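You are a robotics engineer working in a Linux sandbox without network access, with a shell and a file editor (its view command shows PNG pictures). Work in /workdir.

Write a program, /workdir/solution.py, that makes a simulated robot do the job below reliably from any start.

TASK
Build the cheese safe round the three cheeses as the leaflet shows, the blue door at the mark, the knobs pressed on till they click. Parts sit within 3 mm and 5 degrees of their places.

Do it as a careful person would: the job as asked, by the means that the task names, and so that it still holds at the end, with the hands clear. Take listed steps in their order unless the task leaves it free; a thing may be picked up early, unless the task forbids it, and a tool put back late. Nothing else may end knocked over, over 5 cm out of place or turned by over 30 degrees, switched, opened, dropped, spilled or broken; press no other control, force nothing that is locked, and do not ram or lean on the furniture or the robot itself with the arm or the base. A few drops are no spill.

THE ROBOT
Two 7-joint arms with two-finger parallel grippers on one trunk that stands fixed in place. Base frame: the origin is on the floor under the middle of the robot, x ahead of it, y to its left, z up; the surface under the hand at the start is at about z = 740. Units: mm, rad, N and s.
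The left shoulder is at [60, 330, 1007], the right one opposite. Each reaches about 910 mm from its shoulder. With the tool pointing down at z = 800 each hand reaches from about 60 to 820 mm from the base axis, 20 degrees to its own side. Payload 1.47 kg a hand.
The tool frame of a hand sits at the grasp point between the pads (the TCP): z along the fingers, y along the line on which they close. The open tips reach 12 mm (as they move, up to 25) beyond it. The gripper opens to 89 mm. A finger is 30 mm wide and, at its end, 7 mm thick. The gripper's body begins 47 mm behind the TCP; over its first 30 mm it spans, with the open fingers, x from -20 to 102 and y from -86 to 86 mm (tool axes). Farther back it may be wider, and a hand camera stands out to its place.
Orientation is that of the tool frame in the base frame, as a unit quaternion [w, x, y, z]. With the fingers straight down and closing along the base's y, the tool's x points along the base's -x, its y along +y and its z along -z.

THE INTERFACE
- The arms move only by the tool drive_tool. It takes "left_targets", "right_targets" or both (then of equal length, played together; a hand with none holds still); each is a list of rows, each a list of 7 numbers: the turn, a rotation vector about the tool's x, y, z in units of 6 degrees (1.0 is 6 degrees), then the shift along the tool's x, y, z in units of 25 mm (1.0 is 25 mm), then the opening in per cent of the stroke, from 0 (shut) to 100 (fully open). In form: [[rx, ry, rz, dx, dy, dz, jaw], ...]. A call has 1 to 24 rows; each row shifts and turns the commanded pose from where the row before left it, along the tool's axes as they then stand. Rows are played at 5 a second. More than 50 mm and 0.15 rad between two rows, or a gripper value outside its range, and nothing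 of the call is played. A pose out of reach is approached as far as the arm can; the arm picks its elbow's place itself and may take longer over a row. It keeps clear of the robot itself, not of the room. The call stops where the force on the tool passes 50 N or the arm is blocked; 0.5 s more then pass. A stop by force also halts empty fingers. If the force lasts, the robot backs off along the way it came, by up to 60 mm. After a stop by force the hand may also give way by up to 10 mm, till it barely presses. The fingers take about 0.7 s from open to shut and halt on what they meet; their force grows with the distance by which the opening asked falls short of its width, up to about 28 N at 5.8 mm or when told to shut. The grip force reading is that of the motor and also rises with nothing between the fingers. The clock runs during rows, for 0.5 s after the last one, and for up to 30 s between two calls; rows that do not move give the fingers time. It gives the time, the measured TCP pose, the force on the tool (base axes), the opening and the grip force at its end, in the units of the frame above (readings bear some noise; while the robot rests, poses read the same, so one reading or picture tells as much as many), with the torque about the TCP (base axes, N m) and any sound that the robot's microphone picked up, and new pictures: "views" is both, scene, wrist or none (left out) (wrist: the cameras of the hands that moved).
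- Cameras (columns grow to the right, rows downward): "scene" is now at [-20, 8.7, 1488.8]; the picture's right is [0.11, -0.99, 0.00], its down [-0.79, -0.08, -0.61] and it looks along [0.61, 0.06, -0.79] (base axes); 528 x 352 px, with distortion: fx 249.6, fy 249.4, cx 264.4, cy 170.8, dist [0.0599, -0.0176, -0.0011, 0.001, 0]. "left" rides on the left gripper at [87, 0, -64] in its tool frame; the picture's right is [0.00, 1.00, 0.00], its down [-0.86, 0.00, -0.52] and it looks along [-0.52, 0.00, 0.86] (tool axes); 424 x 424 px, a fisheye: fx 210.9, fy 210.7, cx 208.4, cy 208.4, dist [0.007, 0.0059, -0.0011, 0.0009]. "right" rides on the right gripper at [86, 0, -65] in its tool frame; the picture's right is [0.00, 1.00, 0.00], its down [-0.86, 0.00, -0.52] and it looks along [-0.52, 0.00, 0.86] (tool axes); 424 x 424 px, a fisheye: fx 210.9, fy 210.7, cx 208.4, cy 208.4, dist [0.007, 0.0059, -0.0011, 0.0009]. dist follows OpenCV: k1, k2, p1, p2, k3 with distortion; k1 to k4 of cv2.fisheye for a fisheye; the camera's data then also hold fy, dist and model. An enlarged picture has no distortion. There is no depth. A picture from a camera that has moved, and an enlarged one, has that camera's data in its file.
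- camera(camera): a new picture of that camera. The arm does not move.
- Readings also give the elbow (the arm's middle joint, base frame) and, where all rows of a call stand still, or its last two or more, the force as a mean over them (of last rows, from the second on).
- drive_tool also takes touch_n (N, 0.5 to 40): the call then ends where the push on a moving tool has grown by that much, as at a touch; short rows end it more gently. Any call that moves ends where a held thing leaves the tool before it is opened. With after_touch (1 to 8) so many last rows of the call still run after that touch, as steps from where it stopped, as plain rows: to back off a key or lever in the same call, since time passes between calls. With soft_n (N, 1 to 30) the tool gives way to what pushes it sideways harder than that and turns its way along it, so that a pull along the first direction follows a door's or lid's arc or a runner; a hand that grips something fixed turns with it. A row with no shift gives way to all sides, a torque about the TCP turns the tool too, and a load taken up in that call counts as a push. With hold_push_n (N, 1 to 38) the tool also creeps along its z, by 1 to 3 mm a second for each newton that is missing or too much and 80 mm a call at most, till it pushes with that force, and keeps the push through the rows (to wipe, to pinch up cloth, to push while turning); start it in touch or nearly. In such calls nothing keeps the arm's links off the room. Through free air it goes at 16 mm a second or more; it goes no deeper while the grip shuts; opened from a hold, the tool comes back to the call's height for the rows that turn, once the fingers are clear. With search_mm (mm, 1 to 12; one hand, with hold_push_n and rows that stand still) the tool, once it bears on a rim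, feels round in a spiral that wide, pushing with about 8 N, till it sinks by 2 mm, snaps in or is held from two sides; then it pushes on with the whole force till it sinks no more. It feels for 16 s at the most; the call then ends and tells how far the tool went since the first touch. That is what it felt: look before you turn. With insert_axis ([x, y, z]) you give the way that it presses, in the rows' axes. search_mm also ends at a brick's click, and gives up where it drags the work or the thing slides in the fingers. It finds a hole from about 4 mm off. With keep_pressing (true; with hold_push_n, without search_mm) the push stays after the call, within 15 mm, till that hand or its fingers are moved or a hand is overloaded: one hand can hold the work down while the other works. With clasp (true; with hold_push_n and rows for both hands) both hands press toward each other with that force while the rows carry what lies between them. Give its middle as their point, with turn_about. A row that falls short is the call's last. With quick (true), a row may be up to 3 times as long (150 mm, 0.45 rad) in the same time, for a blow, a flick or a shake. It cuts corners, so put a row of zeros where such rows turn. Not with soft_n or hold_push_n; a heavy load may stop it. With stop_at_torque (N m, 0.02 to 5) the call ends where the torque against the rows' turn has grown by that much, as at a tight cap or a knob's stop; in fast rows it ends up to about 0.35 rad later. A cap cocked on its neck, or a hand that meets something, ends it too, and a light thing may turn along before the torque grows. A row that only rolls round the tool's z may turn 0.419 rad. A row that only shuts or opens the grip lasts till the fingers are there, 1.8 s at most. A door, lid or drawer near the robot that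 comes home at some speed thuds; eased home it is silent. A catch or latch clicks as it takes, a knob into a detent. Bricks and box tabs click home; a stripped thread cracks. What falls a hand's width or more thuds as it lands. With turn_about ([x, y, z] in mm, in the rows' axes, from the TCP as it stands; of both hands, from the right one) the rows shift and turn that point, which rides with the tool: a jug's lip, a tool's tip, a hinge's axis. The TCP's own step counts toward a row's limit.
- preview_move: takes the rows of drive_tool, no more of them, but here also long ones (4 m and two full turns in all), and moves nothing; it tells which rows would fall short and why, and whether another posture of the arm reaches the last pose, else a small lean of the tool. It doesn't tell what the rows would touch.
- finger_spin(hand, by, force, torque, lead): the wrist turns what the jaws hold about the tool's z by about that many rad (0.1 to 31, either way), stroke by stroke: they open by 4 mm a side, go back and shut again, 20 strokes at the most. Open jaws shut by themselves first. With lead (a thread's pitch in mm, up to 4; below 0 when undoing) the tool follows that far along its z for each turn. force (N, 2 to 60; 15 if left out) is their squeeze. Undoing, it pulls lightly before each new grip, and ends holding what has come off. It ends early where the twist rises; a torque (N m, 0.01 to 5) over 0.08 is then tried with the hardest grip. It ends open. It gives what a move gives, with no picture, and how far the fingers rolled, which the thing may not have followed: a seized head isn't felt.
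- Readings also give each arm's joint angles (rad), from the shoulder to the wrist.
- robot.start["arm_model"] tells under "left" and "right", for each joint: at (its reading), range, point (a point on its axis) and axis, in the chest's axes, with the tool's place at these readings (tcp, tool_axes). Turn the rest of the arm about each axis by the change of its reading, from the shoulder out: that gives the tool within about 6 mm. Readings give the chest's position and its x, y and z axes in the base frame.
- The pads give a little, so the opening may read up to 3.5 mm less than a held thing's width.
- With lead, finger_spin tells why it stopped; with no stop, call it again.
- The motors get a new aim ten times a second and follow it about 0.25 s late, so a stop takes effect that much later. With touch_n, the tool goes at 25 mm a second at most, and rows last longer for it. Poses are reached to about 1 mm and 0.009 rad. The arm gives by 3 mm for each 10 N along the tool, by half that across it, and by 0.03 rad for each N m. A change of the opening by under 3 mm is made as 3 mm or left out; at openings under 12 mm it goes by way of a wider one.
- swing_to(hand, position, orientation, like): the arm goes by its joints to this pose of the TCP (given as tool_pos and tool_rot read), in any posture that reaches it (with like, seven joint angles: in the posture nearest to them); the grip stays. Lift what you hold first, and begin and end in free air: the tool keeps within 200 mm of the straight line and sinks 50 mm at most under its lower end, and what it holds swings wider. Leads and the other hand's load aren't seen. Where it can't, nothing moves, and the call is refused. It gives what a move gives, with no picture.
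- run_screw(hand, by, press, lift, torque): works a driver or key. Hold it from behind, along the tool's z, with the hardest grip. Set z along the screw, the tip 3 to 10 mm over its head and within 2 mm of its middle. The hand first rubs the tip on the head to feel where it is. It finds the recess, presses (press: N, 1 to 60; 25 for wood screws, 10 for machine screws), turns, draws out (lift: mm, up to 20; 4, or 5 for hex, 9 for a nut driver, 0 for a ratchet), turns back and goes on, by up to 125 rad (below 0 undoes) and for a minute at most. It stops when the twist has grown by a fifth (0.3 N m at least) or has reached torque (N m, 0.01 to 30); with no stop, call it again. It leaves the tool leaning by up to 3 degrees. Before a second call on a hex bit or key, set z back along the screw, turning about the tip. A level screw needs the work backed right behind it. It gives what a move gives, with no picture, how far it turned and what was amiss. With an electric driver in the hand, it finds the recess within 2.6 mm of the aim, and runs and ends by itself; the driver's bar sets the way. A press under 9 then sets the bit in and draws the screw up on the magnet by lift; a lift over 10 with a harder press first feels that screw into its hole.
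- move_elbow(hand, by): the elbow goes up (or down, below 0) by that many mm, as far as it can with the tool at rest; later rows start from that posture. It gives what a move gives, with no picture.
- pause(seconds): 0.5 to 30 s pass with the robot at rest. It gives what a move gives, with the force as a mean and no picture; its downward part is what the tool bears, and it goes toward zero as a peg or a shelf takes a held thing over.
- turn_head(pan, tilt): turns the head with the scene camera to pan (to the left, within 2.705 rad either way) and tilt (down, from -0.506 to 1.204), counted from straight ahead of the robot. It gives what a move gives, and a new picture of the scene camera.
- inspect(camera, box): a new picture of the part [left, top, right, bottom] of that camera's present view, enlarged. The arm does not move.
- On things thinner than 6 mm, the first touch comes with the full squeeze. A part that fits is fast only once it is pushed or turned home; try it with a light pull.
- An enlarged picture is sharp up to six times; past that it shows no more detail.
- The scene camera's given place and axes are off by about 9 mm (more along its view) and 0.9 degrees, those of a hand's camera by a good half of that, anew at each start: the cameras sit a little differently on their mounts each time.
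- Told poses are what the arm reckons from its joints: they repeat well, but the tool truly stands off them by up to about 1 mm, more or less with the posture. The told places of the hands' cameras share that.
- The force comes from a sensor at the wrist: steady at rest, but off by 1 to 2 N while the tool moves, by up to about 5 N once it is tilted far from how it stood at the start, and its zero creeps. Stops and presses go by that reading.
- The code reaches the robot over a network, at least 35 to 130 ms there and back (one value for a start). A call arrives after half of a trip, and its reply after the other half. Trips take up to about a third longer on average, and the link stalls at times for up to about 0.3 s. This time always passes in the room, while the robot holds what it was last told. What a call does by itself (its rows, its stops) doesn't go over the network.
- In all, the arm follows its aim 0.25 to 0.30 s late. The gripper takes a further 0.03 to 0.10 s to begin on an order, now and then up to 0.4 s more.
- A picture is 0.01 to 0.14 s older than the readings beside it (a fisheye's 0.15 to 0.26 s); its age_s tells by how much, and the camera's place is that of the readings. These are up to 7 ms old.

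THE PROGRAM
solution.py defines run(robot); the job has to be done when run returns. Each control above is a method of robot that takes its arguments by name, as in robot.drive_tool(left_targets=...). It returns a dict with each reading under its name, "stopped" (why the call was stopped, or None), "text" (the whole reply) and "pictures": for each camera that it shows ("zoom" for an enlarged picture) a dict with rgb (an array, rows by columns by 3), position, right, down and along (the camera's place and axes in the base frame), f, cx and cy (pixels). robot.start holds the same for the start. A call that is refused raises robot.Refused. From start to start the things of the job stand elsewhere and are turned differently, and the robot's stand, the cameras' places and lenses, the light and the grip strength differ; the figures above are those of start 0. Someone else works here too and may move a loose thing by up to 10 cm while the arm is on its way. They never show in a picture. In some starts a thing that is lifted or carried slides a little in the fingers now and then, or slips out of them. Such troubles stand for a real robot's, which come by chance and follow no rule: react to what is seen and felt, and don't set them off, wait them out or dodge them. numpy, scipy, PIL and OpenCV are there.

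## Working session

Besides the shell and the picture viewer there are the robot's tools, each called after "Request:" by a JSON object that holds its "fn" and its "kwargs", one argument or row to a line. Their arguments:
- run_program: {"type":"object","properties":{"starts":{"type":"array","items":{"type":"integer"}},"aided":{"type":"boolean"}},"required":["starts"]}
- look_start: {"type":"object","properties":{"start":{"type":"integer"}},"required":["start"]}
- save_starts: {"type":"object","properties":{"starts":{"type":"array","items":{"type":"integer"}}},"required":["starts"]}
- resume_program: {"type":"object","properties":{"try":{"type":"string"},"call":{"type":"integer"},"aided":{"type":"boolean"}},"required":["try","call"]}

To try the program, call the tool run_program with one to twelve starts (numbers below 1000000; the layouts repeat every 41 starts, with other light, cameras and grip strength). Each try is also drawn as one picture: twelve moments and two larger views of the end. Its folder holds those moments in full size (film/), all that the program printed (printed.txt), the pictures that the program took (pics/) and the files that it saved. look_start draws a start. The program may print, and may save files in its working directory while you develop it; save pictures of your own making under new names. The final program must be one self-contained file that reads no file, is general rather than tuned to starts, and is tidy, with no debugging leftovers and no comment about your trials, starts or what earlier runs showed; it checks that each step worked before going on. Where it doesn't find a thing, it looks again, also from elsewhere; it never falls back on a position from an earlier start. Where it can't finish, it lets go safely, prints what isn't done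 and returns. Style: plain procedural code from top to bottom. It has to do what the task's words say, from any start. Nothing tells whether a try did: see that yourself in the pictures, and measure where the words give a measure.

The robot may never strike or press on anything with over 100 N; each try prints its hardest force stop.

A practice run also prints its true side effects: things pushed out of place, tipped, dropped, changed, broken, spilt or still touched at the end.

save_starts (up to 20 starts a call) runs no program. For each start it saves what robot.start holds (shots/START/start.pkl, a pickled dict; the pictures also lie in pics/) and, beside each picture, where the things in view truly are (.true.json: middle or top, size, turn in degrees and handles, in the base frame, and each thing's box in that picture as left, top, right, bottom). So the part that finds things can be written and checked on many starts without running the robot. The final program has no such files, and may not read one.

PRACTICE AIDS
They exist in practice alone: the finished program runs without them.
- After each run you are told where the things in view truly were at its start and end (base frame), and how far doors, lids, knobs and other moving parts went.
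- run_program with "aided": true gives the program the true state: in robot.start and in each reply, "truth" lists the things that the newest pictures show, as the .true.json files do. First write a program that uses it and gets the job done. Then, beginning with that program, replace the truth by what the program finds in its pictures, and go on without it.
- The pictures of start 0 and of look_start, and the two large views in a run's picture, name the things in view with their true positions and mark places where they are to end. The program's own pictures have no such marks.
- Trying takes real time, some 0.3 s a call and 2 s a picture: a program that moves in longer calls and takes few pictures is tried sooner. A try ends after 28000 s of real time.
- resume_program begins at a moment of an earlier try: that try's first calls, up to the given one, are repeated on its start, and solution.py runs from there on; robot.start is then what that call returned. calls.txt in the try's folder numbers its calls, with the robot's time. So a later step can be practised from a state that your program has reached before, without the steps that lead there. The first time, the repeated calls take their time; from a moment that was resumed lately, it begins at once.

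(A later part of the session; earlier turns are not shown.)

```bash
cd /workdir && cat src/e_find.py src/f_plan.py
```

```text
# ---------------------------------------------------------------- finding things

def zoom(camera, eye, points):
    """An enlarged picture of the part of a camera's view that shows the points."""
    lens = link["lens", camera]
    size = np.array(lens["soft"].shape[1::-1], float)
    local = apply(inv(eye), points)
    flat = np.clip(local[:, :2] / np.maximum(local[:, 2:], 1.0), -1.3, 1.3)
    half = size * max(np.max(np.ptp(flat, axis=0) / size) / 2, (0.33 if camera in SHOULDER else 0.15) / size[1])
    window = (flat.min(0) + flat.max(0)) / 2 + half * np.array([[-1, -1], [1, -1], [1, 1], [-1, 1]])
    pixels = np.clip(project(lens, np.eye(4), np.c_[window, np.ones(4)]), 0, size)
    left, top = np.maximum(pixels[0], [pixels[3, 0], pixels[1, 1]])
    right, bottom = np.minimum(pixels[2], [pixels[1, 0], pixels[3, 1]])
    if min(right - left, bottom - top) < 20:
        return picture(call("camera", camera=camera)["pictures"][camera], camera)
    return picture(call("inspect", camera=camera, box=[left, top, right, bottom])["pictures"]["zoom"], camera)


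def look(hand, points=None):
    """A picture from a hand at rest: the whole view, or enlarged round the points."""
    call("pause", seconds=0.5)
    if points is None:
        return picture(call("camera", camera=hand)["pictures"][hand], hand)
    return zoom(hand, tool(hand) @ link["holder", hand] @ twist(mount[hand]), points)


def overview():
    """Pictures of the table from the head."""
    whole = picture(call("turn_head", pan=0.0, tilt=0.85)["pictures"]["scene"], "scene")
    tiles = [lattice(xs, ys, [TABLE, TABLE + 60]) for xs in ((260, 610), (590, 980))
             for ys in ((-650, -210), (-230, 210), (190, 630))]
    return [whole] + [zoom("scene", eye_of(whole), tile) for tile in tiles]


def riders(name):
    return [other for other in things if seat.get(other) == name]


def relocate(name, pose):
    """Note a thing's new place; what stands in it goes along."""
    for other in riders(name):
        things[other] = pose @ inv(things[name]) @ things[other]
    things[name] = pose


def pattern(name):
    """The coloured patches of a thing together with all that stands in it."""
    others = riders(name)
    return PATCHES[kind_of(name)] + [
        (colour, 2 * weight / max(len(others), 4), np.round(apply(inv(things[name]) @ things[other], points)))
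        for other in others for colour, weight, points in PATCHES[kind_of(other)] if weight > 0]


def loose(names):
    return [name for name in names if name in things and name not in seat]


def survey(pics, afresh=False):
    """Find what stands on the table in pictures from the head. Gives the names of what was not found."""
    if afresh:
        xs, ys = np.arange(150.0, 700.0, 2.0), np.arange(-300.0, 301.0, 20.0)
        green = cv2.erode(plan_view(pics, "green", xs, ys, TABLE - 35), np.ones((7, 1), np.uint8)) > 0.7
        link["edge"] = theilslopes(xs[green.argmax(0)] - 6, ys, method="joint")[:2]
        things.update({name: frame(z=TABLE, yaw=-90) for name in list(LEAST_SCORE) + CHEESES + KNOBS})
        for rack, names, places in (("post rack", POSTS, POSTS_IN_RACK), ("panel rack", PANELS + ["door"], PANELS_IN_RACK)):
            for name, place in zip(names, places):
                things[name], seat[name] = things[rack] @ place, rack
    missing = []
    for name in loose(LEAST_SCORE):
        sweep = 44 if name == "leaflet" or not afresh else 90 if name == "post rack" else 180
        (score, pose), = spot(pics, pattern(name), TOP, yaw_of(things[name]) + np.arange(-sweep, sweep, 3))
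        if score < LEAST_SCORE[name]:
            missing.append(name)
        elif afresh or apart(pose, things[name]) > 12:
            relocate(name, pose)
    for names in (loose(CHEESES), loose(KNOBS)):
        found = spot(pics, pattern(names[0]), TOP, count=len(names) + 4) if names else []
        found = [pose for score, pose in found if score > 0.66
                 and distance_to(raised(pose, 5)[:3, 3], solids_of(loose(LEAST_SCORE))) > 0][:len(names)]
        while names and found:
            name, index = min(itertools.product(names, range(len(found))),
                              key=lambda pair: apart(things[pair[0]], found[pair[1]]))
            things[name] = found.pop(index)
            names.remove(name)
        missing += names
    return missing


def on_table(points):
    """How far points lie behind the table's front edge."""
    return points[..., 0] - np.polyval(link["edge"], points[..., 1])


def adjust(camera, pics, poses, spread, base_known):
    """Find the error of a camera's place, and with it the base's place, from the base's edges in its pictures.
    `spread` is what the camera's shift, its turn and the arm's own error in each view may amount to."""
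    scale = np.r_[np.repeat(spread[:2], 3), np.full(3, 0.01 if base_known else 1e3), np.full(3 * len(pics), spread[2])]
    matches = [edge_matches(pic, pose, *outline(pic, "base", pose, EDGES["base"], []), 2, True)
               for pic, pose in zip(pics, poses)]

    def misses(values):
        base = things["base"] @ frame(values[6], values[7], 0, values[8])
        eyes = [frame(*error) @ pic["told"] @ twist(values[:6]) for pic, error in zip(pics, values[9:].reshape(-1, 3))]
        pixels = np.concatenate([((project(pic, eye, apply(base, points)) - found) * normals).sum(1)
                                 for pic, eye, (points, found, normals) in zip(pics, eyes, matches)])
        return np.r_[pixels / (1 + (pixels / 0.5) ** 2) ** 0.25, values / scale]

    solved = least_squares(misses, np.r_[mount[camera], np.zeros(len(scale) - 6)], x_scale="jac")
    mount[camera] = solved.x[:6]
    relocate("base", things["base"] @ frame(solved.x[6], solved.x[7], 0, solved.x[8]))
    return max(np.median(np.abs(solved.fun)) / 0.6, np.abs(solved.x[9:]).max() / 2.5) < 1


def corners_of(solids, margin):
    return np.vstack([apply(pose, lattice(*(solid + [[-margin], [margin]]).T)) for pose, solid in solids])


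def carried():
    return [(tool(hand) @ held, solid) for hand, (name, held) in load.items() for solid in SOLIDS[kind_of(name)]]


def calibrate(hand):
    """Look at the base from four sides to learn how the hand's camera sits."""
    pics, poses = [], []
    for turn, aside in ((-85, 0), (-25, 70), (25, -70), (85, 0)):
        facing = heading(hand, grip(*things["base"][:3, 3]))
        view = frame(*things["base"][:2, 3], 0, facing) @ grip(-10, aside, TABLE + 245, turn)
        travel(hand, within_reach(hand, view, 15))
        pic = look(hand, corners_of(solids_of(["base"]), 20))
        x, y = things["base"][:2, 3]
        (_, pose), = spot([pic], PATCHES["base"], (x - 130, x + 130, y - 130, y + 130), TURNS)
        pose, share = fit([pic], "base", pose, [7, 7, 0, 0, 0, 4], [9, 9, 9, 1, 1, 4], others=all_but("base"))
        if share < 0.5:
            raise Trouble("the %s camera does not see the base" % hand)
        relocate("base", upright(pose, TABLE))
        pics.append(pic)
        poses.append(pose)
    if not adjust(hand, pics, poses, (5.0, 0.35, 0.5), False):
        mount[hand] = np.zeros(6)
        raise Trouble("the views of the base do not agree")


def register_head(pics):
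    """Learn how the head's camera sits from the base, whose place is known."""
    (_, pose), = spot(pics, PATCHES["base"], TOP, TURNS)
    tiles = [pic for pic in pics[1:] if len(outline(pic, "base", pose, EDGES["base"], [])[0]) > 40]
    pose, _ = fit(tiles, "base", pose, [7, 7, 0, 0, 0, 4], [9, 9, 9, 0.5, 0.5, 4])
    adjust("scene", tiles, [pose] * len(tiles), (8.0, 0.6, 0.01), True)


def recognise(pic, name):
    """Measure a thing close to where it is thought to be. Gives its pose, or None."""
    kind, pose, others = kind_of(name), things[name], all_but(name) + carried()
    if kind in ROUND:
        x, y, z = pose[:3, 3]
        (score, pose), = spot([pic], PATCHES[kind], (x - 15, x + 15, y - 15, y + 15), gap=1.5, z=z)
        pose, share = fit([pic], kind, pose, [4, 4, 0, 0, 0, 0], others=others)
        return pose if score > 0.5 and share > 0.6 else None
    turns = (0, 90, 180, 270) if kind == "post" and seat[name] != "base" else (0,)
    pose, share = max((fit([pic], kind, pose @ frame(yaw=turn), [12, 12, 0, 0, 0, 5], others=others) for turn in turns),
                      key=lambda found: found[1])
    return pose if share > 0.6 else None


def locate(hand, name, pic=None):
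    """Look at a thing from the hand. Tells whether it is where it was thought to be; if not, notes where it went."""
    points = corners_of(solids_of([name]), 18)
    points[:, 2] = np.maximum(points[:, 2], points[:, 2].max() - 60)
    pose = recognise(pic or look(hand, points), name)
    if pose is not None:
        near = apart(pose, things[name]) < 14 and abs(wrap(yaw_of(pose) - yaw_of(things[name]))) < 20
        if name == "roof" and name in seat:
            relocate("base", pose @ inv(things[name]) @ things["base"])
        relocate(name, pose)
        return near or kind_of(name) in ROUND
    holder = seat.get(name, name)
    x, y = things[holder][:2, 3]
    kin = [other for other in things if other != holder and kind_of(other) == kind_of(holder)]
    yaws = [0.0] if kind_of(holder) in ROUND else yaw_of(things[holder]) + np.arange(-45, 45, 3)
    for score, pose in spot([look(hand)], pattern(holder), (x - 135, x + 135, y - 135, y + 135), yaws, len(kin) + 1):
        if (score > LEAST_SCORE.get(holder, 0.66) and apart(pose, things[holder]) > 6
                and all(apart(pose, things[other]) > 15 for other in kin)):
            relocate(holder, pose)
            return False
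    raise Trouble("the %s is not where it was" % kind_of(name))


def measure_load(hand, pic):
    """See how the held thing lies in the fingers now."""
    name, held = load[hand]
    pose, share = fit([pic], kind_of(name), tool(hand) @ held, [5, 0, 6, 0, 5, 0], [2, 1, 1.5, 0.5, 2, 0.7],
                      HELD_EDGES.get(kind_of(name)), pivot=inv(held))
    if share < 0.4:
        raise Trouble("the %s is not seen in the fingers" % kind_of(name))
    load[hand] = name, inv(tool(hand)) @ pose


def wake(robot):
    link.update(robot=robot, now=dict(robot.start))
    for camera, raw in robot.start["pictures"].items():
        link["lens", camera], mount[camera] = picture(raw, camera), np.zeros(6)
    for hand in SHOULDER:
        link["holder", hand], jaw[hand] = inv(tool(hand)) @ link["lens", hand]["told"], STROKE
        swing(hand, park_pose(hand))


# ---------------------------------------------------------------- planning

def pinch(low, width, yaw=0.0, tilt=0.0, x=0.0, y=0.0):
    """Tool pose that holds a thing of some width with the lowest corner of the fingers at the height `low`."""
    lean = np.radians(tilt)
    return grip(x, y, low + 15 * abs(np.sin(lean)) + 8 * np.cos(lean), yaw, tilt) @ frame(z=8 - finger_reach(width))


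# For each kind: its width in the jaws, their opening round it, how far the empty hand stays above its grip,
# how far it is lifted to come free, and how high it is held over its place.
HANDLING = {"cheese": (50, 68, 48, 25, 80), "post": (24, 42, 72, 30, 46), "panel": (6, 28, 40, 32, 160),
            "roof": (12, 40, 40, 20, 32), "knob": (19, 42, 40, 20, 40), "door": (2 * HALF_BLOCK, 70, 36, 32, 168)}
SAME_TURNS = {"cheese": range(0, 360, 15), "knob": range(0, 360, 15), "panel": (0, 180), "door": (0, 180),
              "post": (0,), "roof": (0,)}
GRIPS = {
    "cheese": [(abs(tilt) / 8, pinch(9, 50, 0, tilt)) for tilt in (0, 12, -12, 24)],
    "post": [(abs(tilt) / 6, pinch(POST_TOP - 39, 24, yaw, tilt)) for yaw in (0, 90, 180, 270) for tilt in (0, 12, -12)],
    "panel": [(abs(tilt) / 5 + x / 15, pinch(PANEL_TOP - 20, 6, 0, tilt, x))
              for tilt, x in ((0, 0), (7, 0), (-7, 0), (-14, 10), (-14, 30), (-21, 35))],
    "roof": [(abs(tilt) / 6, pinch(ROOF_TOP + 3.5, 12, yaw, tilt)) for yaw in (0, 180) for tilt in (0, 10, -10, 20)],
    "knob": [(abs(tilt) / 6, pinch(3.5, 19, 0, tilt)) for tilt in (0, 12, -12, 24)],
    "door": [(abs(tilt) / 8, pinch(DOOR_FRAME + 3, 2 * HALF_BLOCK, 90, tilt)) for tilt in (0, 8, 16, 24, -8, -16)],
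}

# The base is slid by two of its rings, or by one ring and the rim: (cost, width, tool pose).
SLIDING_GRIPS = [
    (cost + abs(tilt) / 2, width, pinch(BASE_TOP + 0.8, width, yaw + flip, tilt, x, y))
    for cost, width, x, y, yaw in ((0, 28, 0, -31.5, 90), (0, 28, 18.2, 0, 30), (0, 28, -18.2, 0, 150),
                                   (1, 51, 0, 79.5, 0), (1, 46, 81.9, -31.5, 90), (1, 46, -81.9, -31.5, 90),
                                   (1, 51, 36.4, -79.5, 0), (1, 51, -36.4, -79.5, 0))
    for flip in (0, 180) for tilt in (0,)]

PLACES = {
    "cheese": [frame(x, y, BASE_TOP) for x, y in RINGS],
    "post": [frame(x, y, BASE_TOP, yaw) for x, y, yaw in CORNERS],
    "panel": [frame(80, 0, BASE_TOP, 90), frame(0, 80, BASE_TOP), frame(-80, 0, BASE_TOP, 90)],
    "roof": [frame(z=BASE_TOP + POST_TOP)],
    "knob": [frame(1.05 * x, 1.05 * y, BASE_TOP + POST_TOP + ROOF_TOP) for x, y, _ in CORNERS],
    "door": [frame(0, -80, BASE_TOP)],
}
HANDS = {"cheese": ("right", "left"), "post": ("left",), "panel": ("left",), "roof": ("right",),
         "knob": ("right", "left"), "door": ("left",)}
BARRED = 100.0


def strain(hand, poses):
    """How ill tool poses suit an arm: near 0 if they are easy, BARRED if they cannot be taken."""
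    spare, turn = spare_reach(hand, poses), np.abs(wrist_turn(hand, poses))
    return 3 * ramp(spare, 35, 5) + (turn / 140) ** 2 + BARRED * ((spare < 5) | (turn > 145))


def best_pose(hand, poses, lift, width, solids):
    """The cheapest (cost, pose) of some tool poses, from each of which the hand has to rise by `lift`."""
    body, best = skin(hand_solids(width) + CAMERA_SOLIDS, 16.0), (BARRED, poses[0])
    costs = [strain(hand, raised(pose, lift)) + abs(wrap(yaw_of(pose) - yaw_of(tool(hand)))) / 200 for pose in poses]
    for index in np.argsort(costs):
        if costs[index] < best[0]:
            room = min(room_for(body, raised(poses[index], up), solids) for up in (0, 20, 40))
            best = min(best, (costs[index] + 4 * ramp(room, 16, 2) + BARRED * (room < 2), poses[index]),
                       key=lambda option: option[0])
    return best


def best_hold(hand, kind, pose, grasp, lift, solids):
    """The cheapest (cost, tool pose) that holds a thing of some kind standing at `pose` by a given grasp."""
    return best_pose(hand, [pose @ frame(yaw=turn) @ grasp for turn in SAME_TURNS[kind]], lift, HANDLING[kind][1], solids)


def choose_grasp(names, goal, hands):
    """The cheapest (cost, hand, name, tool pose) to take one of some like things and set it at the goal."""
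    kind = kind_of(names[0])
    _, _, above, free, over = HANDLING[kind]
    best = (BARRED, None, None, None)
    for hand, (cost, grasp) in itertools.product(hands, GRIPS[kind]):
        cost += 2.0 * (hand != link.get("at work", hand))
        if cost < best[0] and goal is not None:
            cost += best_hold(hand, kind, goal, grasp, over, all_but(*names))[0]
        for name in names:
            if cost < best[0]:
                more, pose = best_hold(hand, kind, things[name], grasp, max(above, free), all_but(name))
                best = min(best, (cost + more + apart(pose, tool(hand)) / 300, hand, name, pose), key=lambda option: option[0])
    return best


def slide_path(site, rim, solids):
    """The (room, poses) of the roomiest of a few ways for the base to a site."""
    base, shares = things["base"], np.linspace(0, 1, 13)
    (x, y, _), turn = base[:3, 3], wrap(yaw_of(site) - yaw_of(base))
    best = (-np.inf, [base])
    for sideways, turning in itertools.product((1, 0.6, 1.7), (1, 0.4, 2.5)):
        path = [frame(x + (site[0, 3] - x) * share, y + (site[1, 3] - y) * share ** sideways, TABLE,
                      yaw_of(base) + turn * share ** turning) for share in shares]
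        rooms = distance_to(np.array([apply(pose, rim) for pose in path]), solids).min(1)
        room = 20.0 if rooms.min() > rooms[0] - 1 else min(rooms.min(), 20.0)
        best = max(best, (room, path), key=lambda option: option[0])
        if room > min(19, rooms[-1] - 1):
            break
    return best


def in_the_way(path):
    """The cheeses and knobs that the base would run into, and the knobs that would end too close to it."""
    swept = [(pose, SOLIDS["base"][0]) for pose in path]
    gap = {name: distance_to(raised(things[name], 15)[:3, 3], swept[1:]) for name in loose(CHEESES + KNOBS)}
    return [name for name in gap if (len(path) > 1 and gap[name] < (36 if name in CHEESES else 20))
            or (name in KNOBS and distance_to(raised(things[name], 15)[:3, 3], swept[-1:]) < 58)]


def sliding_grip(path):
    """The cheapest (cost, hand, width, grasp) by which a hand can slide the base along a path."""
    solids = all_but("base", *CHEESES, *KNOBS)
    options = sorted(((cost + strain(hand, np.array(path) @ grasp).max() + 2.0 * (hand == "left"), hand, width, grasp)
                      for hand in SHOULDER for cost, width, grasp in SLIDING_GRIPS
                      if np.abs(np.diff(wrist_turn(hand, np.array(path) @ grasp))).max() < 90),
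                     key=lambda option: option[0])
    for cost, hand, width, grasp in options:
        body = skin(hand_solids(width + 20) + CAMERA_SOLIDS, 16.0)
        if cost < BARRED and all(room_for(body, pose @ grasp, solids) > 10 for pose in path[::2]):
            return cost, hand, width, grasp
    return BARRED, None, None, None


def site_strain(sites):
    """How hard it would be to build on the base at each of some poses."""
    total = 0.0
    for kind in ("post", "panel", "roof", "knob", "door"):
        for place in PLACES[kind]:
            over = sites @ raised(place, HANDLING[kind][4])
            total += (0.3 if kind in ("post", "knob") else 1.0) * np.min(
                [cost + strain(hand, over @ (frame(yaw=turn) @ grasp))
                 for hand in HANDS[kind] for turn in SAME_TURNS[kind][::3 if kind == "knob" else 1]
                 for cost, grasp in GRIPS[kind] if (cost, kind) != (0, "door")], axis=0)
    return total


def choose_site():
    """Where to build: the path of the base to a place that both hands reach well, as short as may be."""
    base, fixed = things["base"], solids_of(["post rack", "panel rack", "roof", "leaflet"])
    rim = skin([box(-105, 105, -105, 105, 5, 5)], 21.0)
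    rim = rim[np.abs(rim).max(1) == 105]
    spots = lattice(np.arange(420, 660, 10), np.arange(-180, 180, 10), [0])
    yaws = [yaw_of(base)] + [yaw for yaw in range(-180, 180, 15) if abs(wrap(yaw - yaw_of(base))) < 120]
    sites = np.tile(np.array([frame(z=TABLE, yaw=yaw) for yaw in yaws]), (len(spots), 1, 1, 1))
    sites[..., :2, 3] = spots[:, None, :2]
    sites = np.concatenate([[base], sites.reshape(-1, 4, 4)])
    outlines = rim @ sites[:, :3, :3].transpose(0, 2, 1) + sites[:, None, :3, 3]
    room, inside = distance_to(outlines, fixed).min(1), on_table(outlines).min(1)
    usable = (room > 8) & (inside > -10)
    usable[0] = True
    sites, room, inside = sites[usable], room[usable], inside[usable]
    costs = (site_strain(sites) + 4 * ramp(room, 35, 8) + 5 * ramp(inside, 20, -10)
             + np.linalg.norm(sites[:, :2, 3] - base[:2, 3], axis=1) / 100 + np.abs(wrap(yaw_of(sites) - yaw_of(base))) / 40)
    stuck = {name for name in loose(CHEESES + KNOBS) if choose_grasp([name], None, ("right",))[1] is None}
    best = (np.inf, [base])
    for index in np.argsort(costs)[:600]:
        if costs[index] >= best[0]:
            break
        room, path = slide_path(sites[index], rim, fixed) if index else (20.0, [base])
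        blockers = in_the_way(path)
        cost = costs[index] + 6 * ramp(room, 18, 2) + 0.8 * len(blockers) + 20 * len(stuck.intersection(blockers))
        if cost < best[0] and room > 1:
            best = min(best, (cost + (2 + 0.3 * sliding_grip(path)[0] if index else 0), path), key=lambda option: option[0])
    return best[1]


def free_place(name, path):
    """The nearest good place on the table for a cheese or knob, off the path of the base."""
    points = lattice(np.arange(300, 720, 12), np.arange(-560, 120, 12), [TABLE + 5])
    room = np.min([distance_to(points, all_but(name, *CHEESES, *KNOBS)) - 20, on_table(points),
                   distance_to(points, solids_of([other for other in CHEESES + KNOBS if other != name])),
                   distance_to(points, [(pose, SOLIDS["base"][0]) for pose in path]) - 30], axis=0)
    far = np.linalg.norm(points[:, :2] - SHOULDER["right"][:2], axis=1)
    cost = np.linalg.norm(points[:, :2] - things[name][:2, 3], axis=1) + 20 * np.maximum(60 - room, 0) + 5 * np.maximum(far - 620, 0)
    return frame(*points[cost.argmin(), :2], TABLE)
```

```bash
cd /workdir && cat src/g_steps.py dev/hooks.py dev/r2.py dev/build.sh dev/off.py
```

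```text
# ---------------------------------------------------------------- handling

def take_turn(hand):
    """Let one hand work, with the other out of its way and its camera measured."""
    if link.setdefault("at work", hand) != hand:
        travel(link["at work"], park_pose(link["at work"]))
    link["at work"] = hand
    if not mount[hand].any():
        calibrate(hand)


def hover(hand, pose, height):
    travel(hand, within_reach(hand, raised(pose, height), 4.0))


def pick_up(names, goal, hands):
    """Take one of some like things, by a grasp that suits its goal."""
    width, wide, above, free, _ = HANDLING[kind_of(names[0])]
    for _ in range(5):
        _, hand, name, pose = choose_grasp(names, goal, hands)
        if hand is None:
            raise Trouble("no hand can take a %s to its place" % kind_of(names[0]))
        grasp, jaw[hand] = inv(things[name]) @ pose, wide
        take_turn(hand)
        hover(hand, things[name] @ grasp, max(above, 170) if name == "roof" else above)
        if locate(hand, name):
            break
    else:
        raise Trouble("the %s does not stay in place" % kind_of(name))
    pose = things[name] @ grasp
    travel(hand, raised(pose, above))
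    if drive(hand, [pose], 5.0, touch_n=6.0):
        rise(hand, pose[2, 3] + above - tool(hand)[2, 3])
        raise Trouble("the fingers met something on their way to the %s" % kind_of(name))
    set_jaw(hand, 0.0)
    if not -4.5 < opening(hand) - width < 2.5:
        let_go(hand, wide, above)
        raise Trouble("the fingers missed the %s" % kind_of(name))
    held = inv(tool(hand)) @ things.pop(name)
    held[1, 3] = inv(grasp)[1, 3]
    load[hand] = name, held
    seat.pop(name, None)
    if rise(hand, free, 10.0):
        raise Trouble("the %s does not come free" % kind_of(name))
    return hand


def let_go(hand, wide, above):
    set_jaw(hand, wide)
    load.pop(hand, None)
    hold = within_reach(hand, raised(tool(hand), above), 2.0)
    drive(hand, [hold], 20.0)


def release(hand, pose, holder=None):
    """Leave the held thing standing at a pose."""
    name, _ = load[hand]
    things[name] = pose
    if holder:
        seat[name] = holder
    let_go(hand, *HANDLING[kind_of(name)][1:3])
    return name


def settle(hand, goal, point=(0, 0, 0), within=(0.6, 0.6, 1.0)):
    """Bring the held thing to a pose, so that one point of it is true within some mm along the thing's axes."""
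    held = load[hand][1]
    drive(hand, [goal @ inv(held)], 15.0)
    for _ in range(7):
        miss = apply(goal, point) - apply(tool(hand) @ held, point)
        if (np.abs(miss @ goal[:3, :3]) < within).all():
            break
        drive(hand, [frame(*miss) @ tool(hand)])


def lower(hand, goal, touch):
    """Lower the held thing till it bears. Tells how far above its goal it stays."""
    held = load[hand][1]
    rise(hand, goal[2, 3] - 2.0 - (tool(hand) @ held)[2, 3], 4.0, touch_n=touch)
    return (tool(hand) @ held)[2, 3] - goal[2, 3]


def bring(hand, place, points):
    """Carry the held thing over a place on the base, and look at it and at some points round the place.
    Gives the place, turned as the thing will stand in it, and the picture."""
    name, held = load[hand]
    over = HANDLING[kind_of(name)][4]
    cost, pose = best_hold(hand, kind_of(name), things["base"] @ place, inv(held), over, all_but())
    if cost >= BARRED:
        raise Trouble("the %s hand cannot bring the %s to its place" % (hand, kind_of(name)))
    turned = inv(things["base"]) @ pose @ held
    travel(hand, raised(pose, over))
    pic = look(hand, None if points is None else np.vstack([apply(things["base"] @ place, points), corners_of(carried(), 5)]))
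    measure_load(hand, pic)
    return turned, pic


def set_aside(name, path):
    goal = free_place(name, path)
    hand = pick_up([name], goal, ("right",))
    held = load[hand][1]
    _, pose = best_hold(hand, kind_of(name), goal, inv(held), 30, all_but())
    travel(hand, raised(pose, 30))
    lower(hand, pose @ held, 4.0)
    release(hand, goal)


def slide_base(path):
    """Pinch the base from above and slide it along a path."""
    _, hand, width, grasp = sliding_grip(path)
    if hand is None:
        raise Trouble("no hand can slide the base")
    take_turn(hand)
    jaw[hand] = width + 22.0
    hover(hand, things["base"] @ grasp, 120)
    if not locate(hand, "base"):
        return
    pose = things["base"] @ grasp
    travel(hand, raised(pose, 16))
    if drive(hand, [raised(pose, 3)], 4.0, touch_n=5.0):
        raise Trouble("the fingers met something on their way to the base")
    set_jaw(hand, width + 7.0)
    rise(hand, -8, 1.0, touch_n=3.0)
    rise(hand, 1.0 + finger_reach(width) - finger_reach(opening(hand)))
    set_jaw(hand, 0.0)
    if abs(opening(hand) - width) < 4:
        grasp = inv(things["base"]) @ tool(hand)
        drive(hand, [pose @ grasp for pose in path[1:]], 12.0)
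        relocate("base", upright(tool(hand) @ inv(grasp), TABLE))
    let_go(hand, width + 12.0, 30)
    hover(hand, grip(*things["base"][:3, 3], yaw_of(tool(hand))), 220)
    locate(hand, "base")


def put_cheese(hand, place):
    place, pic = bring(hand, place, lattice([-110, 110], [-110, 110], [0]))
    if not locate(hand, "base", pic):
        raise Trouble("the base has moved")
    goal = things["base"] @ place
    settle(hand, raised(goal, 9))
    if lower(hand, goal, 4.0) > 2.5:
        rise(hand, 20)
        raise Trouble("the cheese does not go into its ring")
    release(hand, goal, "base")


def put_post(hand, place):
    place, pic = bring(hand, place, lattice([-35, 45], [-35, 45], [0]))
    if not locate(hand, "base", pic):
        raise Trouble("the base has moved")
    goal = things["base"] @ place
    settle(hand, raised(goal, TENON + 4), (0, 0, -TENON))
    if lower(hand, goal, 8.0) > 2.5:
        rise(hand, 20)
        raise Trouble("the post does not go into its socket")
    name = release(hand, goal, "base")
    if not locate(hand, name) or apart(things[name], goal) > 3:
        raise Trouble("the post does not stand in its socket")


# ---- dev hooks
import pickle, time, traceback
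from PIL import Image
np.set_printoptions(precision=2,suppress=True,linewidth=200)
DBG={'n':0,'calls':0,'save':True,'t0':time.time(),'verbose':True}
def draw(pic,items,k=1.5):
    im=cv2.resize(np.asarray(pic['rgb']),None,fx=k,fy=k,interpolation=cv2.INTER_CUBIC)
    for (kind,pose,edges,others),col in items:
        pts,_=outline(pic,kind,pose,EDGES.get(kind) if edges is None else edges,list(others))
        if len(pts):
            for u in project(pic,eye_of(pic),apply(pose,pts)): cv2.circle(im,tuple(np.rint(((u+.5)*k-.5)*16).astype(int).tolist()),12,col,-1,cv2.LINE_AA,4)
    return im
_fit=fit
def fit(pics,kind,pose,span,slack=None,edges=None,others=(),pivot=np.eye(4)):
    Q,sh=_fit(pics,kind,pose,span,slack,edges,others,pivot); DBG['n']+=1
    print(f"  [{DBG['calls']}] fit#{DBG['n']} {kind} d{untwist(inv(pose@pivot)@Q@pivot)} share {sh:.2f} at {Q[:3,3]} {yaw_of(Q):.1f}")
    if DBG['save']:
        Image.fromarray(draw(pics[0],[((kind,Q,edges,others),(255,0,255))])).save(f"fit{DBG['n']:03d}.jpg",quality=88)
        slim=[{k:v for k,v in p.items() if k not in('soft','colours')} for p in pics]
        if len(pics)==1: pickle.dump((slim,kind,pose,span,slack,edges,others,pivot,dict(mount)),open(f"fit{DBG['n']:03d}.pkl",'wb'))
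    return Q,sh
_call=call
def call(command,**a):
    DBG['calls']+=1
    r=_call(command,**a)
    snd=[l for l in r.get('text','').split('\n') if any(w in l.lower() for w in('sound','click','thud','heard','slid','slip'))]
    if (r.get('stopped') and 'as much as was asked' not in r['stopped']) or snd: print(f"  [{DBG['calls']}] {command} t={r.get('time_s')} stopped={str(r.get('stopped'))[:150]} {snd}")
    return r
def keep(label):
    st=dict(link={k:v for k,v in link.items() if k!='robot'},jaw=jaw,mount=mount,things=things,seat=seat,load=load,calls=DBG['calls'])
    pickle.dump(st,open(f'state_{label}.pkl','wb')); print(f"== {label}: call {DBG['calls']} t={link['now']['time_s']} real {time.time()-DBG['t0']:.0f}")
def restore(robot,path):
    st=pickle.load(open(path,'rb'))
    for k in('link','jaw','mount','things','seat','load'): globals()[k].update(st[k])
    link['robot']=robot; DBG['calls']=st['calls']
def show():
    print(' | '.join(f"{n} {p[0,3]:.1f},{p[1,3]:.1f},{yaw_of(p):.1f}" for n,p in things.items()))
def trace(name,extra=lambda *a,**k:''):
    f=globals()[name]
    def g(*a,**k):
        r=f(*a,**k); h=a[0] if a and isinstance(a[0],str) and a[0] in SHOULDER else None
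        s=f" pos {tool(h)[:3,3]} F {force(h)} w {opening(h)} g {link['now'][h+'_gripper_force']}" if h else ''
        print(f"  [{DBG['calls']}] {name} t={link['now']['time_s']} {[round(float(x),1) if not isinstance(x,str) else x for x in a if isinstance(x,(str,int,float))]} -> {round(r,2) if isinstance(r,float) else str(r)[:17] if isinstance(r,(str,bool,np.bool_)) else ''}{s} {extra(*a,**k)}")
        return r
    globals()[name]=g
for n in('set_jaw','lower'): trace(n)
trace('adjust',lambda c,*a:f"{mount[c]} {things['base'][:2,3]} {yaw_of(things['base']):.2f}")
trace('settle',lambda h,goal,point=(0,0,0),*a,**k:f"miss {(apply(goal,point)-apply(tool(h)@load[h][1],point))@goal[:3,:3]} rot {untwist(inv(goal)@tool(h)@load[h][1])[3:]}")
def run(robot):
    restore(robot,'/workdir/runs/012_start1/state_slid.pkl')
    for place in PLACES['cheese']:
        h=pick_up(loose(CHEESES),things['base']@place,HANDS['cheese']); put_cheese(h,place)
    keep('cheeses')
    for place in sorted(PLACES['post'],key=lambda p:-apart(things['base']@p,frame(*SHOULDER['left']))):
        h=pick_up([n for n in POSTS if seat[n]!='base'],things['base']@place,HANDS['post']); put_post(h,place); keep('post%d'%sum(seat[n]=='base' for n in POSTS))
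#!/bin/bash
# usage: build.sh [test file]; without one, the final program
cd /workdir
if [ -n "$1" ]; then cat src/[a-y]_*.py dev/hooks.py "$1" > solution.py; else cat src/[a-z]_*.py > solution.py; fi
python -m py_compile solution.py && (python -m pyflakes solution.py 2>/dev/null | grep -v redefinition; wc -l solution.py)
# offline loader
import sys, pickle, json, time, glob
from PIL import Image
for f in sorted(glob.glob('/workdir/src/[a-y]_*.py')): exec(compile(open(f).read(),f,'exec'))
np.set_printoptions(precision=2,suppress=True,linewidth=200)
for c in('scene','left','right'): mount[c]=np.zeros(6)
def loadpic(path):
    d=json.load(open(path+'.json')); d['rgb']=np.array(Image.open(path+'.png').convert('RGB')); return d
def truth(s): return json.load(open(f'/workdir/shots/{s}/pics/000_scene.true.json'))['things']
def draw(pic,items,k=2):
    im=cv2.resize(np.asarray(pic['rgb']),None,fx=k,fy=k,interpolation=cv2.INTER_CUBIC)
    for kind,pose,edges in items:
        pts,_=outline(pic,kind,pose,EDGES.get(kind) if edges is None else edges,[])
        if len(pts):
            for u in project(pic,eye_of(pic),apply(pose,pts)): cv2.circle(im,tuple(np.rint(((u+.5)*k-.5)*16).astype(int).tolist()),14,(255,0,255),-1,cv2.LINE_AA,4)
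    return im
def save(ims,cols,name='/workdir/dev/m.png'):
    h=max(i.shape[0] for i in ims); w=max(i.shape[1] for i in ims); rows=(len(ims)+cols-1)//cols
    M=np.zeros((rows*h,cols*w,3),np.uint8)
    for k,i in enumerate(ims): M[(k//cols)*h:(k//cols)*h+i.shape[0],(k%cols)*w:(k%cols)*w+i.shape[1]]=i
    Image.fromarray(M).save(name)
def replay(path):
    slim,kind,pose,span,slack,edges,others,pivot,m=pickle.load(open(path,'rb')); mount.update(m)
    pics=[dict(p,soft=cv2.GaussianBlur(np.asarray(p["rgb"], np.float32), (0, 0), 0.7)) for p in slim]
    return pics,kind,pose,span,slack,edges,others,pivot
def misses(pic,kind,pose,edges=None,others=(),lit=False,reach=4):
    pts,ways=outline(pic,kind,pose,EDGES.get(kind) if edges is None else edges,list(others))
    pts,pix,nor=edge_matches(pic,pose,pts,ways,reach,lit)
    s=np.linalg.norm(sensitivity(pic,pose,pts,nor)[:,:3],axis=1)
    return pts,((pix-project(pic,eye_of(pic),apply(pose,pts)))*nor).sum(1)/s
```

View /workdir/start0/pics/000_scene.png

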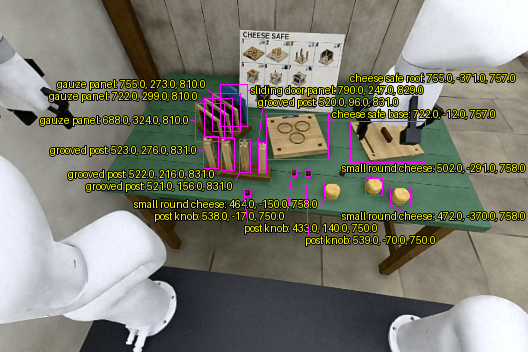

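```bash
cd /workdir && ls runs && ls runs/013_start1 | head -100 && cut -c1-220 runs/013_start1/printed.txt | tail -70; nproc; free -g
```

```text
002_start0
003_start0
004_start0
005_start0
006_start0
007_start0
008_start1
009_start0
009_start1
009_start10
009_start11
009_start2
009_start3
009_start4
009_start5
009_start6
009_start7
009_start8
009_start9
010_start0
011_start0
012_start1
013_start1
calls.txt
film
film.png
fit001.jpg
fit001.pkl
fit002.jpg
fit002.pkl
fit003.jpg
fit003.pkl
fit004.jpg
fit004.pkl
fit005.jpg
fit005.pkl
fit006.jpg
fit006.pkl
fit007.jpg
fit007.pkl
fit008.jpg
fit008.pkl
fit009.jpg
fit009.pkl
fit010.jpg
fit010.pkl
fit011.jpg
fit011.pkl
fit012.jpg
fit012.pkl
fit013.jpg
fit013.pkl
fit014.jpg
fit014.pkl
fit015.jpg
fit015.pkl
fit016.jpg
fit016.pkl
fit017.jpg
fit017.pkl
fit018.jpg
fit018.pkl
fit019.jpg
fit019.pkl
fit020.jpg
fit020.pkl
fit021.jpg
fit021.pkl
fit022.jpg
fit022.pkl
fit023.jpg
fit023.pkl
fit024.jpg
fit024.pkl
fit025.jpg
fit025.pkl
fit026.jpg
fit026.pkl
fit027.jpg
fit027.pkl
fit028.jpg
fit028.pkl
fit029.jpg
fit029.pkl
fit030.jpg
fit030.pkl
fit031.jpg
fit031.pkl
fit032.jpg
fit032.pkl
fit033.jpg
fit033.pkl
fit034.jpg
fit034.pkl
fit035.jpg
fit035.pkl
fit036.jpg
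fit036.pkl
fit037.jpg
fit037.pkl
fit038.jpg
fit038.pkl
fit039.jpg
fit039.pkl
fit040.jpg
fit040.pkl
fit041.jpg
fit041.pkl
fit042.jpg
fit042.pkl
fit043.jpg
fit043.pkl
fit044.jpg
fit044.pkl
fit045.jpg
fit045.pkl
fit046.jpg
fit046.pkl
fit047.jpg
fit047.pkl
fit048.jpg
fit048.pkl
fit049.jpg
  [85] set_jaw t=130.6 ['right', 68.0] ->  pos [547.6 100.3 799.7] F [-0.2  0.1  0. ] w 68.0 g 0.0 
  [89] fit#7 cheese d[-0.82 -0.    0.    0.    0.    0.  ] share 0.92 at [ 422.18 -343.5   740.  ] 0.0
  [92] set_jaw t=142.2 ['right', 0.0] ->  pos [ 421.5 -343.2  771.5] F [0.  0.3 0. ] w 49.2 g 24.8 
  [96] fit#8 cheese d[ 0.74 -0.44 -0.33  0.03 -4.9   0.01] share 0.67 at [475.09  82.74 850.22] -59.2
  [96] fit#9 base d[-0.68 -0.69  0.    0.    0.    0.28] share 0.70 at [522.02  61.79 740.  ] -163.8
  [98] settle t=150.6 ['right'] ->  pos [477.1  81.2 810.5] F [-0.1 -0.4 -0.9] w 49.2 g 24.4 miss [-0.47  0.42 -0.39] rot [ 0.13  0.02 -0.33]
  [99] lower t=151.9 ['right', 4.0] -> 2.39 pos [477.3  81.6 803.5] F [-0.5 -0.1 -0.4] w 49.2 g 25.0 
  [100] set_jaw t=152.9 ['right', 68.0] ->  pos [477.4  81.6 803.6] F [-0.2 -0.1  0.2] w 68.4 g 0.1 
== cheeses: call 101 t=154.1 real 234
  [106] fit#10 base d[-2.38 -3.72 -6.41 -0.45  0.42 -0.11] share 1.00 at [519.28  65.02 733.59] -164.1
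  [109] fit#11 base d[ 1.64 -0.8  -6.81 -0.57  0.04 -0.11] share 0.84 at [516.49  61.34 733.19] -164.1
  [112] fit#12 base d[ 0.48 -3.93 -6.92 -0.32 -0.5  -0.12] share 0.98 at [516.94  57.98 733.08] -164.1
  [115] fit#13 base d[ 0.74  0.88 -6.69  0.31 -0.46 -0.1 ] share 0.95 at [521.47  55.93 733.31] -164.1
  [115] adjust t=179.1 ['left', 0.0] -> True pos [508.   63.2 985. ] F [-0.2 -0.4  0.1] w 41.6 g 0.1 [-3.55  3.97 -6.52  0.62  0.03  0.14] [520.8   60.53] -164.21
  [118] fit#14 post d[2.47 0.14 0.   0.   0.   0.97] share 0.83 at [360.14 378.53 764.  ] -89.0
  [118] fit#15 post d[ 0.14 -2.76  0.    0.    0.    1.04] share 0.80 at [360.14 378.24 764.  ] 1.0
  [118] fit#16 post d[-2.78 -0.14  0.    0.    0.    0.97] share 0.57 at [360.14 378.22 764.  ] 91.0
  [118] fit#17 post d[-0.14  2.77  0.    0.    0.    0.97] share 0.51 at [360.14 378.23 764.  ] -179.0
  [121] set_jaw t=190.6 ['left', 0.0] ->  pos [359.6 379.6 879.9] F [ 0.2 -0.3  0.1] w 24.0 g 25.4 
  [126] fit#18 post d[-1.21 -0.16  1.99 -0.01  1.05  0.04] share 0.87 at [621.93   5.31 816.41] 105.9
  [126] fit#19 base d[-0.12  0.04  0.    0.    0.    0.05] share 1.00 at [520.93  60.52 740.  ] -164.2
  [128] settle t=204.3 ['left'] ->  pos [619.3   3.5 907. ] F [ 0.1 -0.4 -0.3] w 24.0 g 24.7 miss [-0.58 -0.56  0.87] rot [-0.17  0.01  0.13]
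  [129] lower t=206.0 ['left', 8.0] -> -1.78 pos [619.6   4.  886.1] F [ 0.1 -1.3  1. ] w 24.0 g 25.0 
  [130] set_jaw t=207.0 ['left', 42.0] ->  pos [619.6   3.9 886. ] F [-0.1 -0.4  0.3] w 42.0 g 0.0 
  [133] fit#20 post d[ 0.1   0.67  0.   -0.    0.    0.05] share 0.71 at [619.06   5.31 770.  ] 105.9
== post1: call 133 t=209.4 real 305
  [136] fit#21 post d[2.31 3.51 0.   0.   0.   0.94] share 0.80 at [363.51 198.69 764.  ] -89.1
  [136] fit#22 post d[ 3.51 -2.31  0.    0.    0.    0.96] share 1.00 at [363.51 198.69 764.  ] 1.0
  [136] fit#23 post d[-2.3  -3.5   0.    0.    0.    1.01] share 0.64 at [363.5 198.7 764. ] 91.0
  [136] fit#24 post d[-3.5   2.31  0.    0.    0.    0.95] share 0.56 at [363.5  198.69 764.  ] -179.0
  [139] fit#25 post d[-0.01 -0.07  0.    0.    0.    0.02] share 1.00 at [363.51 198.62 764.  ] 1.0
  [139] fit#26 post d[-0.06  0.01  0.    0.    0.    0.01] share 0.67 at [363.51 198.62 764.  ] 91.0
  [139] fit#27 post d[0.01 0.07 0.   0.   0.   0.  ] share 0.58 at [363.51 198.62 764.  ] -179.0
  [139] fit#28 post d[ 0.07 -0.01  0.    0.    0.    0.02] share 0.82 at [363.51 198.62 764.  ] -89.0
  [142] set_jaw t=221.7 ['left', 0.0] ->  pos [362.7 198.4 880.7] F [-0.3 -0.5  0.8] w 24.0 g 24.7 
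  [146] fit#29 post d[-0.38  0.22  0.    0.12  0.47 -0.03] share 0.93 at [465.9  -38.54 814.7 ] 15.9
  [146] fit#30 base d[ 0.18  0.23  0.    0.    0.   -0.11] share 0.99 at [520.81  60.26 740.  ] -164.3
  [149] settle t=228.7 ['left'] ->  pos [466.2 -37.8 906.6] F [ 0.2 -0.1  0. ] w 24.0 g 24.9 miss [-0.56 -0.55  0.1 ] rot [-0.2   0.1   0.15]
  [150] lower t=230.5 ['left', 8.0] -> -0.1 pos [466.3 -38.4 886.6] F [-0.4 -0.5  2.8] w 24.0 g 25.1 
  [151] set_jaw t=231.5 ['left', 42.0] ->  pos [465.8 -37.7 885. ] F [-0.2 -0.2  0.4] w 42.0 g 0.2 
  [154] fit#31 post d[ 0.75  0.44  0.   -0.   -0.    0.09] share 0.77 at [466.1  -37.81 770.  ] 15.8
== post2: call 154 t=233.9 real 342
  [157] fit#32 post d[2.37 0.97 0.   0.   0.   0.84] share 0.86 at [360.97 318.63 764.  ] -89.2
  [157] fit#33 post d[ 0.9  -2.6   0.    0.    0.    1.46] share 0.81 at [360.9 318.4 764. ] 1.5
  [157] fit#34 post d[-2.62 -0.86  0.    0.    0.    1.52] share 0.49 at [360.86 318.38 764.  ] 91.5
  [157] fit#35 post d[4.03 2.51 0.   0.   0.   0.24] share 0.37 at [355.97 318.49 764.  ] -179.8
  [160] set_jaw t=246.6 ['left', 0.0] ->  pos [360.8 318.3 879.9] F [0.1 0.  0.7] w 24.0 g 24.8 
  [164] fit#36 post d[ 0.31  0.24 -0.24 -0.2  -0.08 -0.03] share 0.91 at [577.24 157.47 816.75] -164.2
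  [164] fit#37 base d[ 0.01 -0.36  0.    0.    0.    0.09] share 1.00 at [520.71  60.6  740.  ] -164.2
  [166] settle t=255.3 ['left'] ->  pos [576.2 158.8 906.2] F [-0.3 -0.2  0. ] w 24.0 g 24.9 miss [ 0.59 -0.33 -0.54] rot [-0.18 -0.1  -0.01]
  [167] lower t=257.1 ['left', 8.0] -> 0.14 pos [576.  158.7 885.8] F [-1.   0.5  4.3] w 24.0 g 24.9 
  [168] set_jaw t=258.5 ['left', 42.0] ->  pos [575.8 158.7 885.8] F [0.2 0.1 0.5] w 42.4 g 0.1 
  [171] fit#38 post d[-0.49  0.5   0.    0.   -0.    0.34] share 0.73 at [576.47 159.04 770.  ] -163.8
== post3: call 171 t=260.9 real 384
  [174] fit#39 post d[ 1.99 -7.84  0.    0.    0.    0.19] share 0.25 at [352.16 259.01 764.  ] -89.8
  [174] fit#40 post d[ 2.09 -2.42  0.    0.    0.    1.1 ] share 0.56 at [362.09 258.58 764.  ] 1.1
  [174] fit#41 post d[-2.43 -2.19  0.    0.    0.    1.12] share 0.71 at [362.19 258.57 764.  ] 91.1
  [174] fit#42 post d[7.88 1.97 0.   0.   0.   0.05] share 0.29 at [352.12 259.03 764.  ] -179.9
  [177] fit#43 post d[ 0.19  0.2   0.    0.    0.   -0.3 ] share 0.91 at [361.98 258.75 764.  ] 90.8
  [177] fit#44 post d[ 0.17 -0.21  0.    0.    0.   -0.6 ] share 0.74 at [362.01 258.77 764.  ] -179.5
  [177] fit#45 post d[-0.21 -0.31  0.    0.    0.    0.07] share 0.54 at [361.88 258.77 764.  ] -88.8
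  [177] fit#46 post d[-0.21  0.19  0.    0.    0.   -0.37] share 0.69 at [361.97 258.75 764.  ] 0.8
  [180] set_jaw t=277.5 ['left', 0.0] ->  pos [361.3 259.6 879.4] F [ 0.1 -0.3  1. ] w 24.0 g 25.2 
  [184] fit#47 post d[ 0.35  0.12 -0.2  -0.36  0.04 -0.02] share 0.94 at [422.49 115.17 816.5 ] -74.0
  [184] fit#48 base d[-0.12  0.21  0.    0.    0.   -0.24] share 0.87 at [520.88  60.43 740.  ] -164.4
  [186] settle t=286.8 ['left'] ->  pos [422.  116.6 904.4] F [ 0.2 -0.2  0.1] w 24.0 g 24.7 miss [ 0.52 -0.18  0.8 ] rot [ 0.06 -0.29 -0.11]
  [187] lower t=288.6 ['left', 8.0] -> -0.0 pos [422.2 116.  885.2] F [-1.2  0.4  3.8] w 24.0 g 24.7 
  [188] set_jaw t=289.5 ['left', 42.0] ->  pos [422.2 116.1 883.9] F [-0.2 -0.5  0.3] w 42.4 g 0.1 
  [191] fit#49 post d[-0.12  0.22  0.   -0.    0.   -0.1 ] share 0.99 at [422.51 116.17 770.  ] -74.5
== post4: call 191 t=291.9 real 436
2
               total        used        free      shared  buff/cache   available
Mem:               3           0           3           0           0           3
Swap:              0           0           0
```

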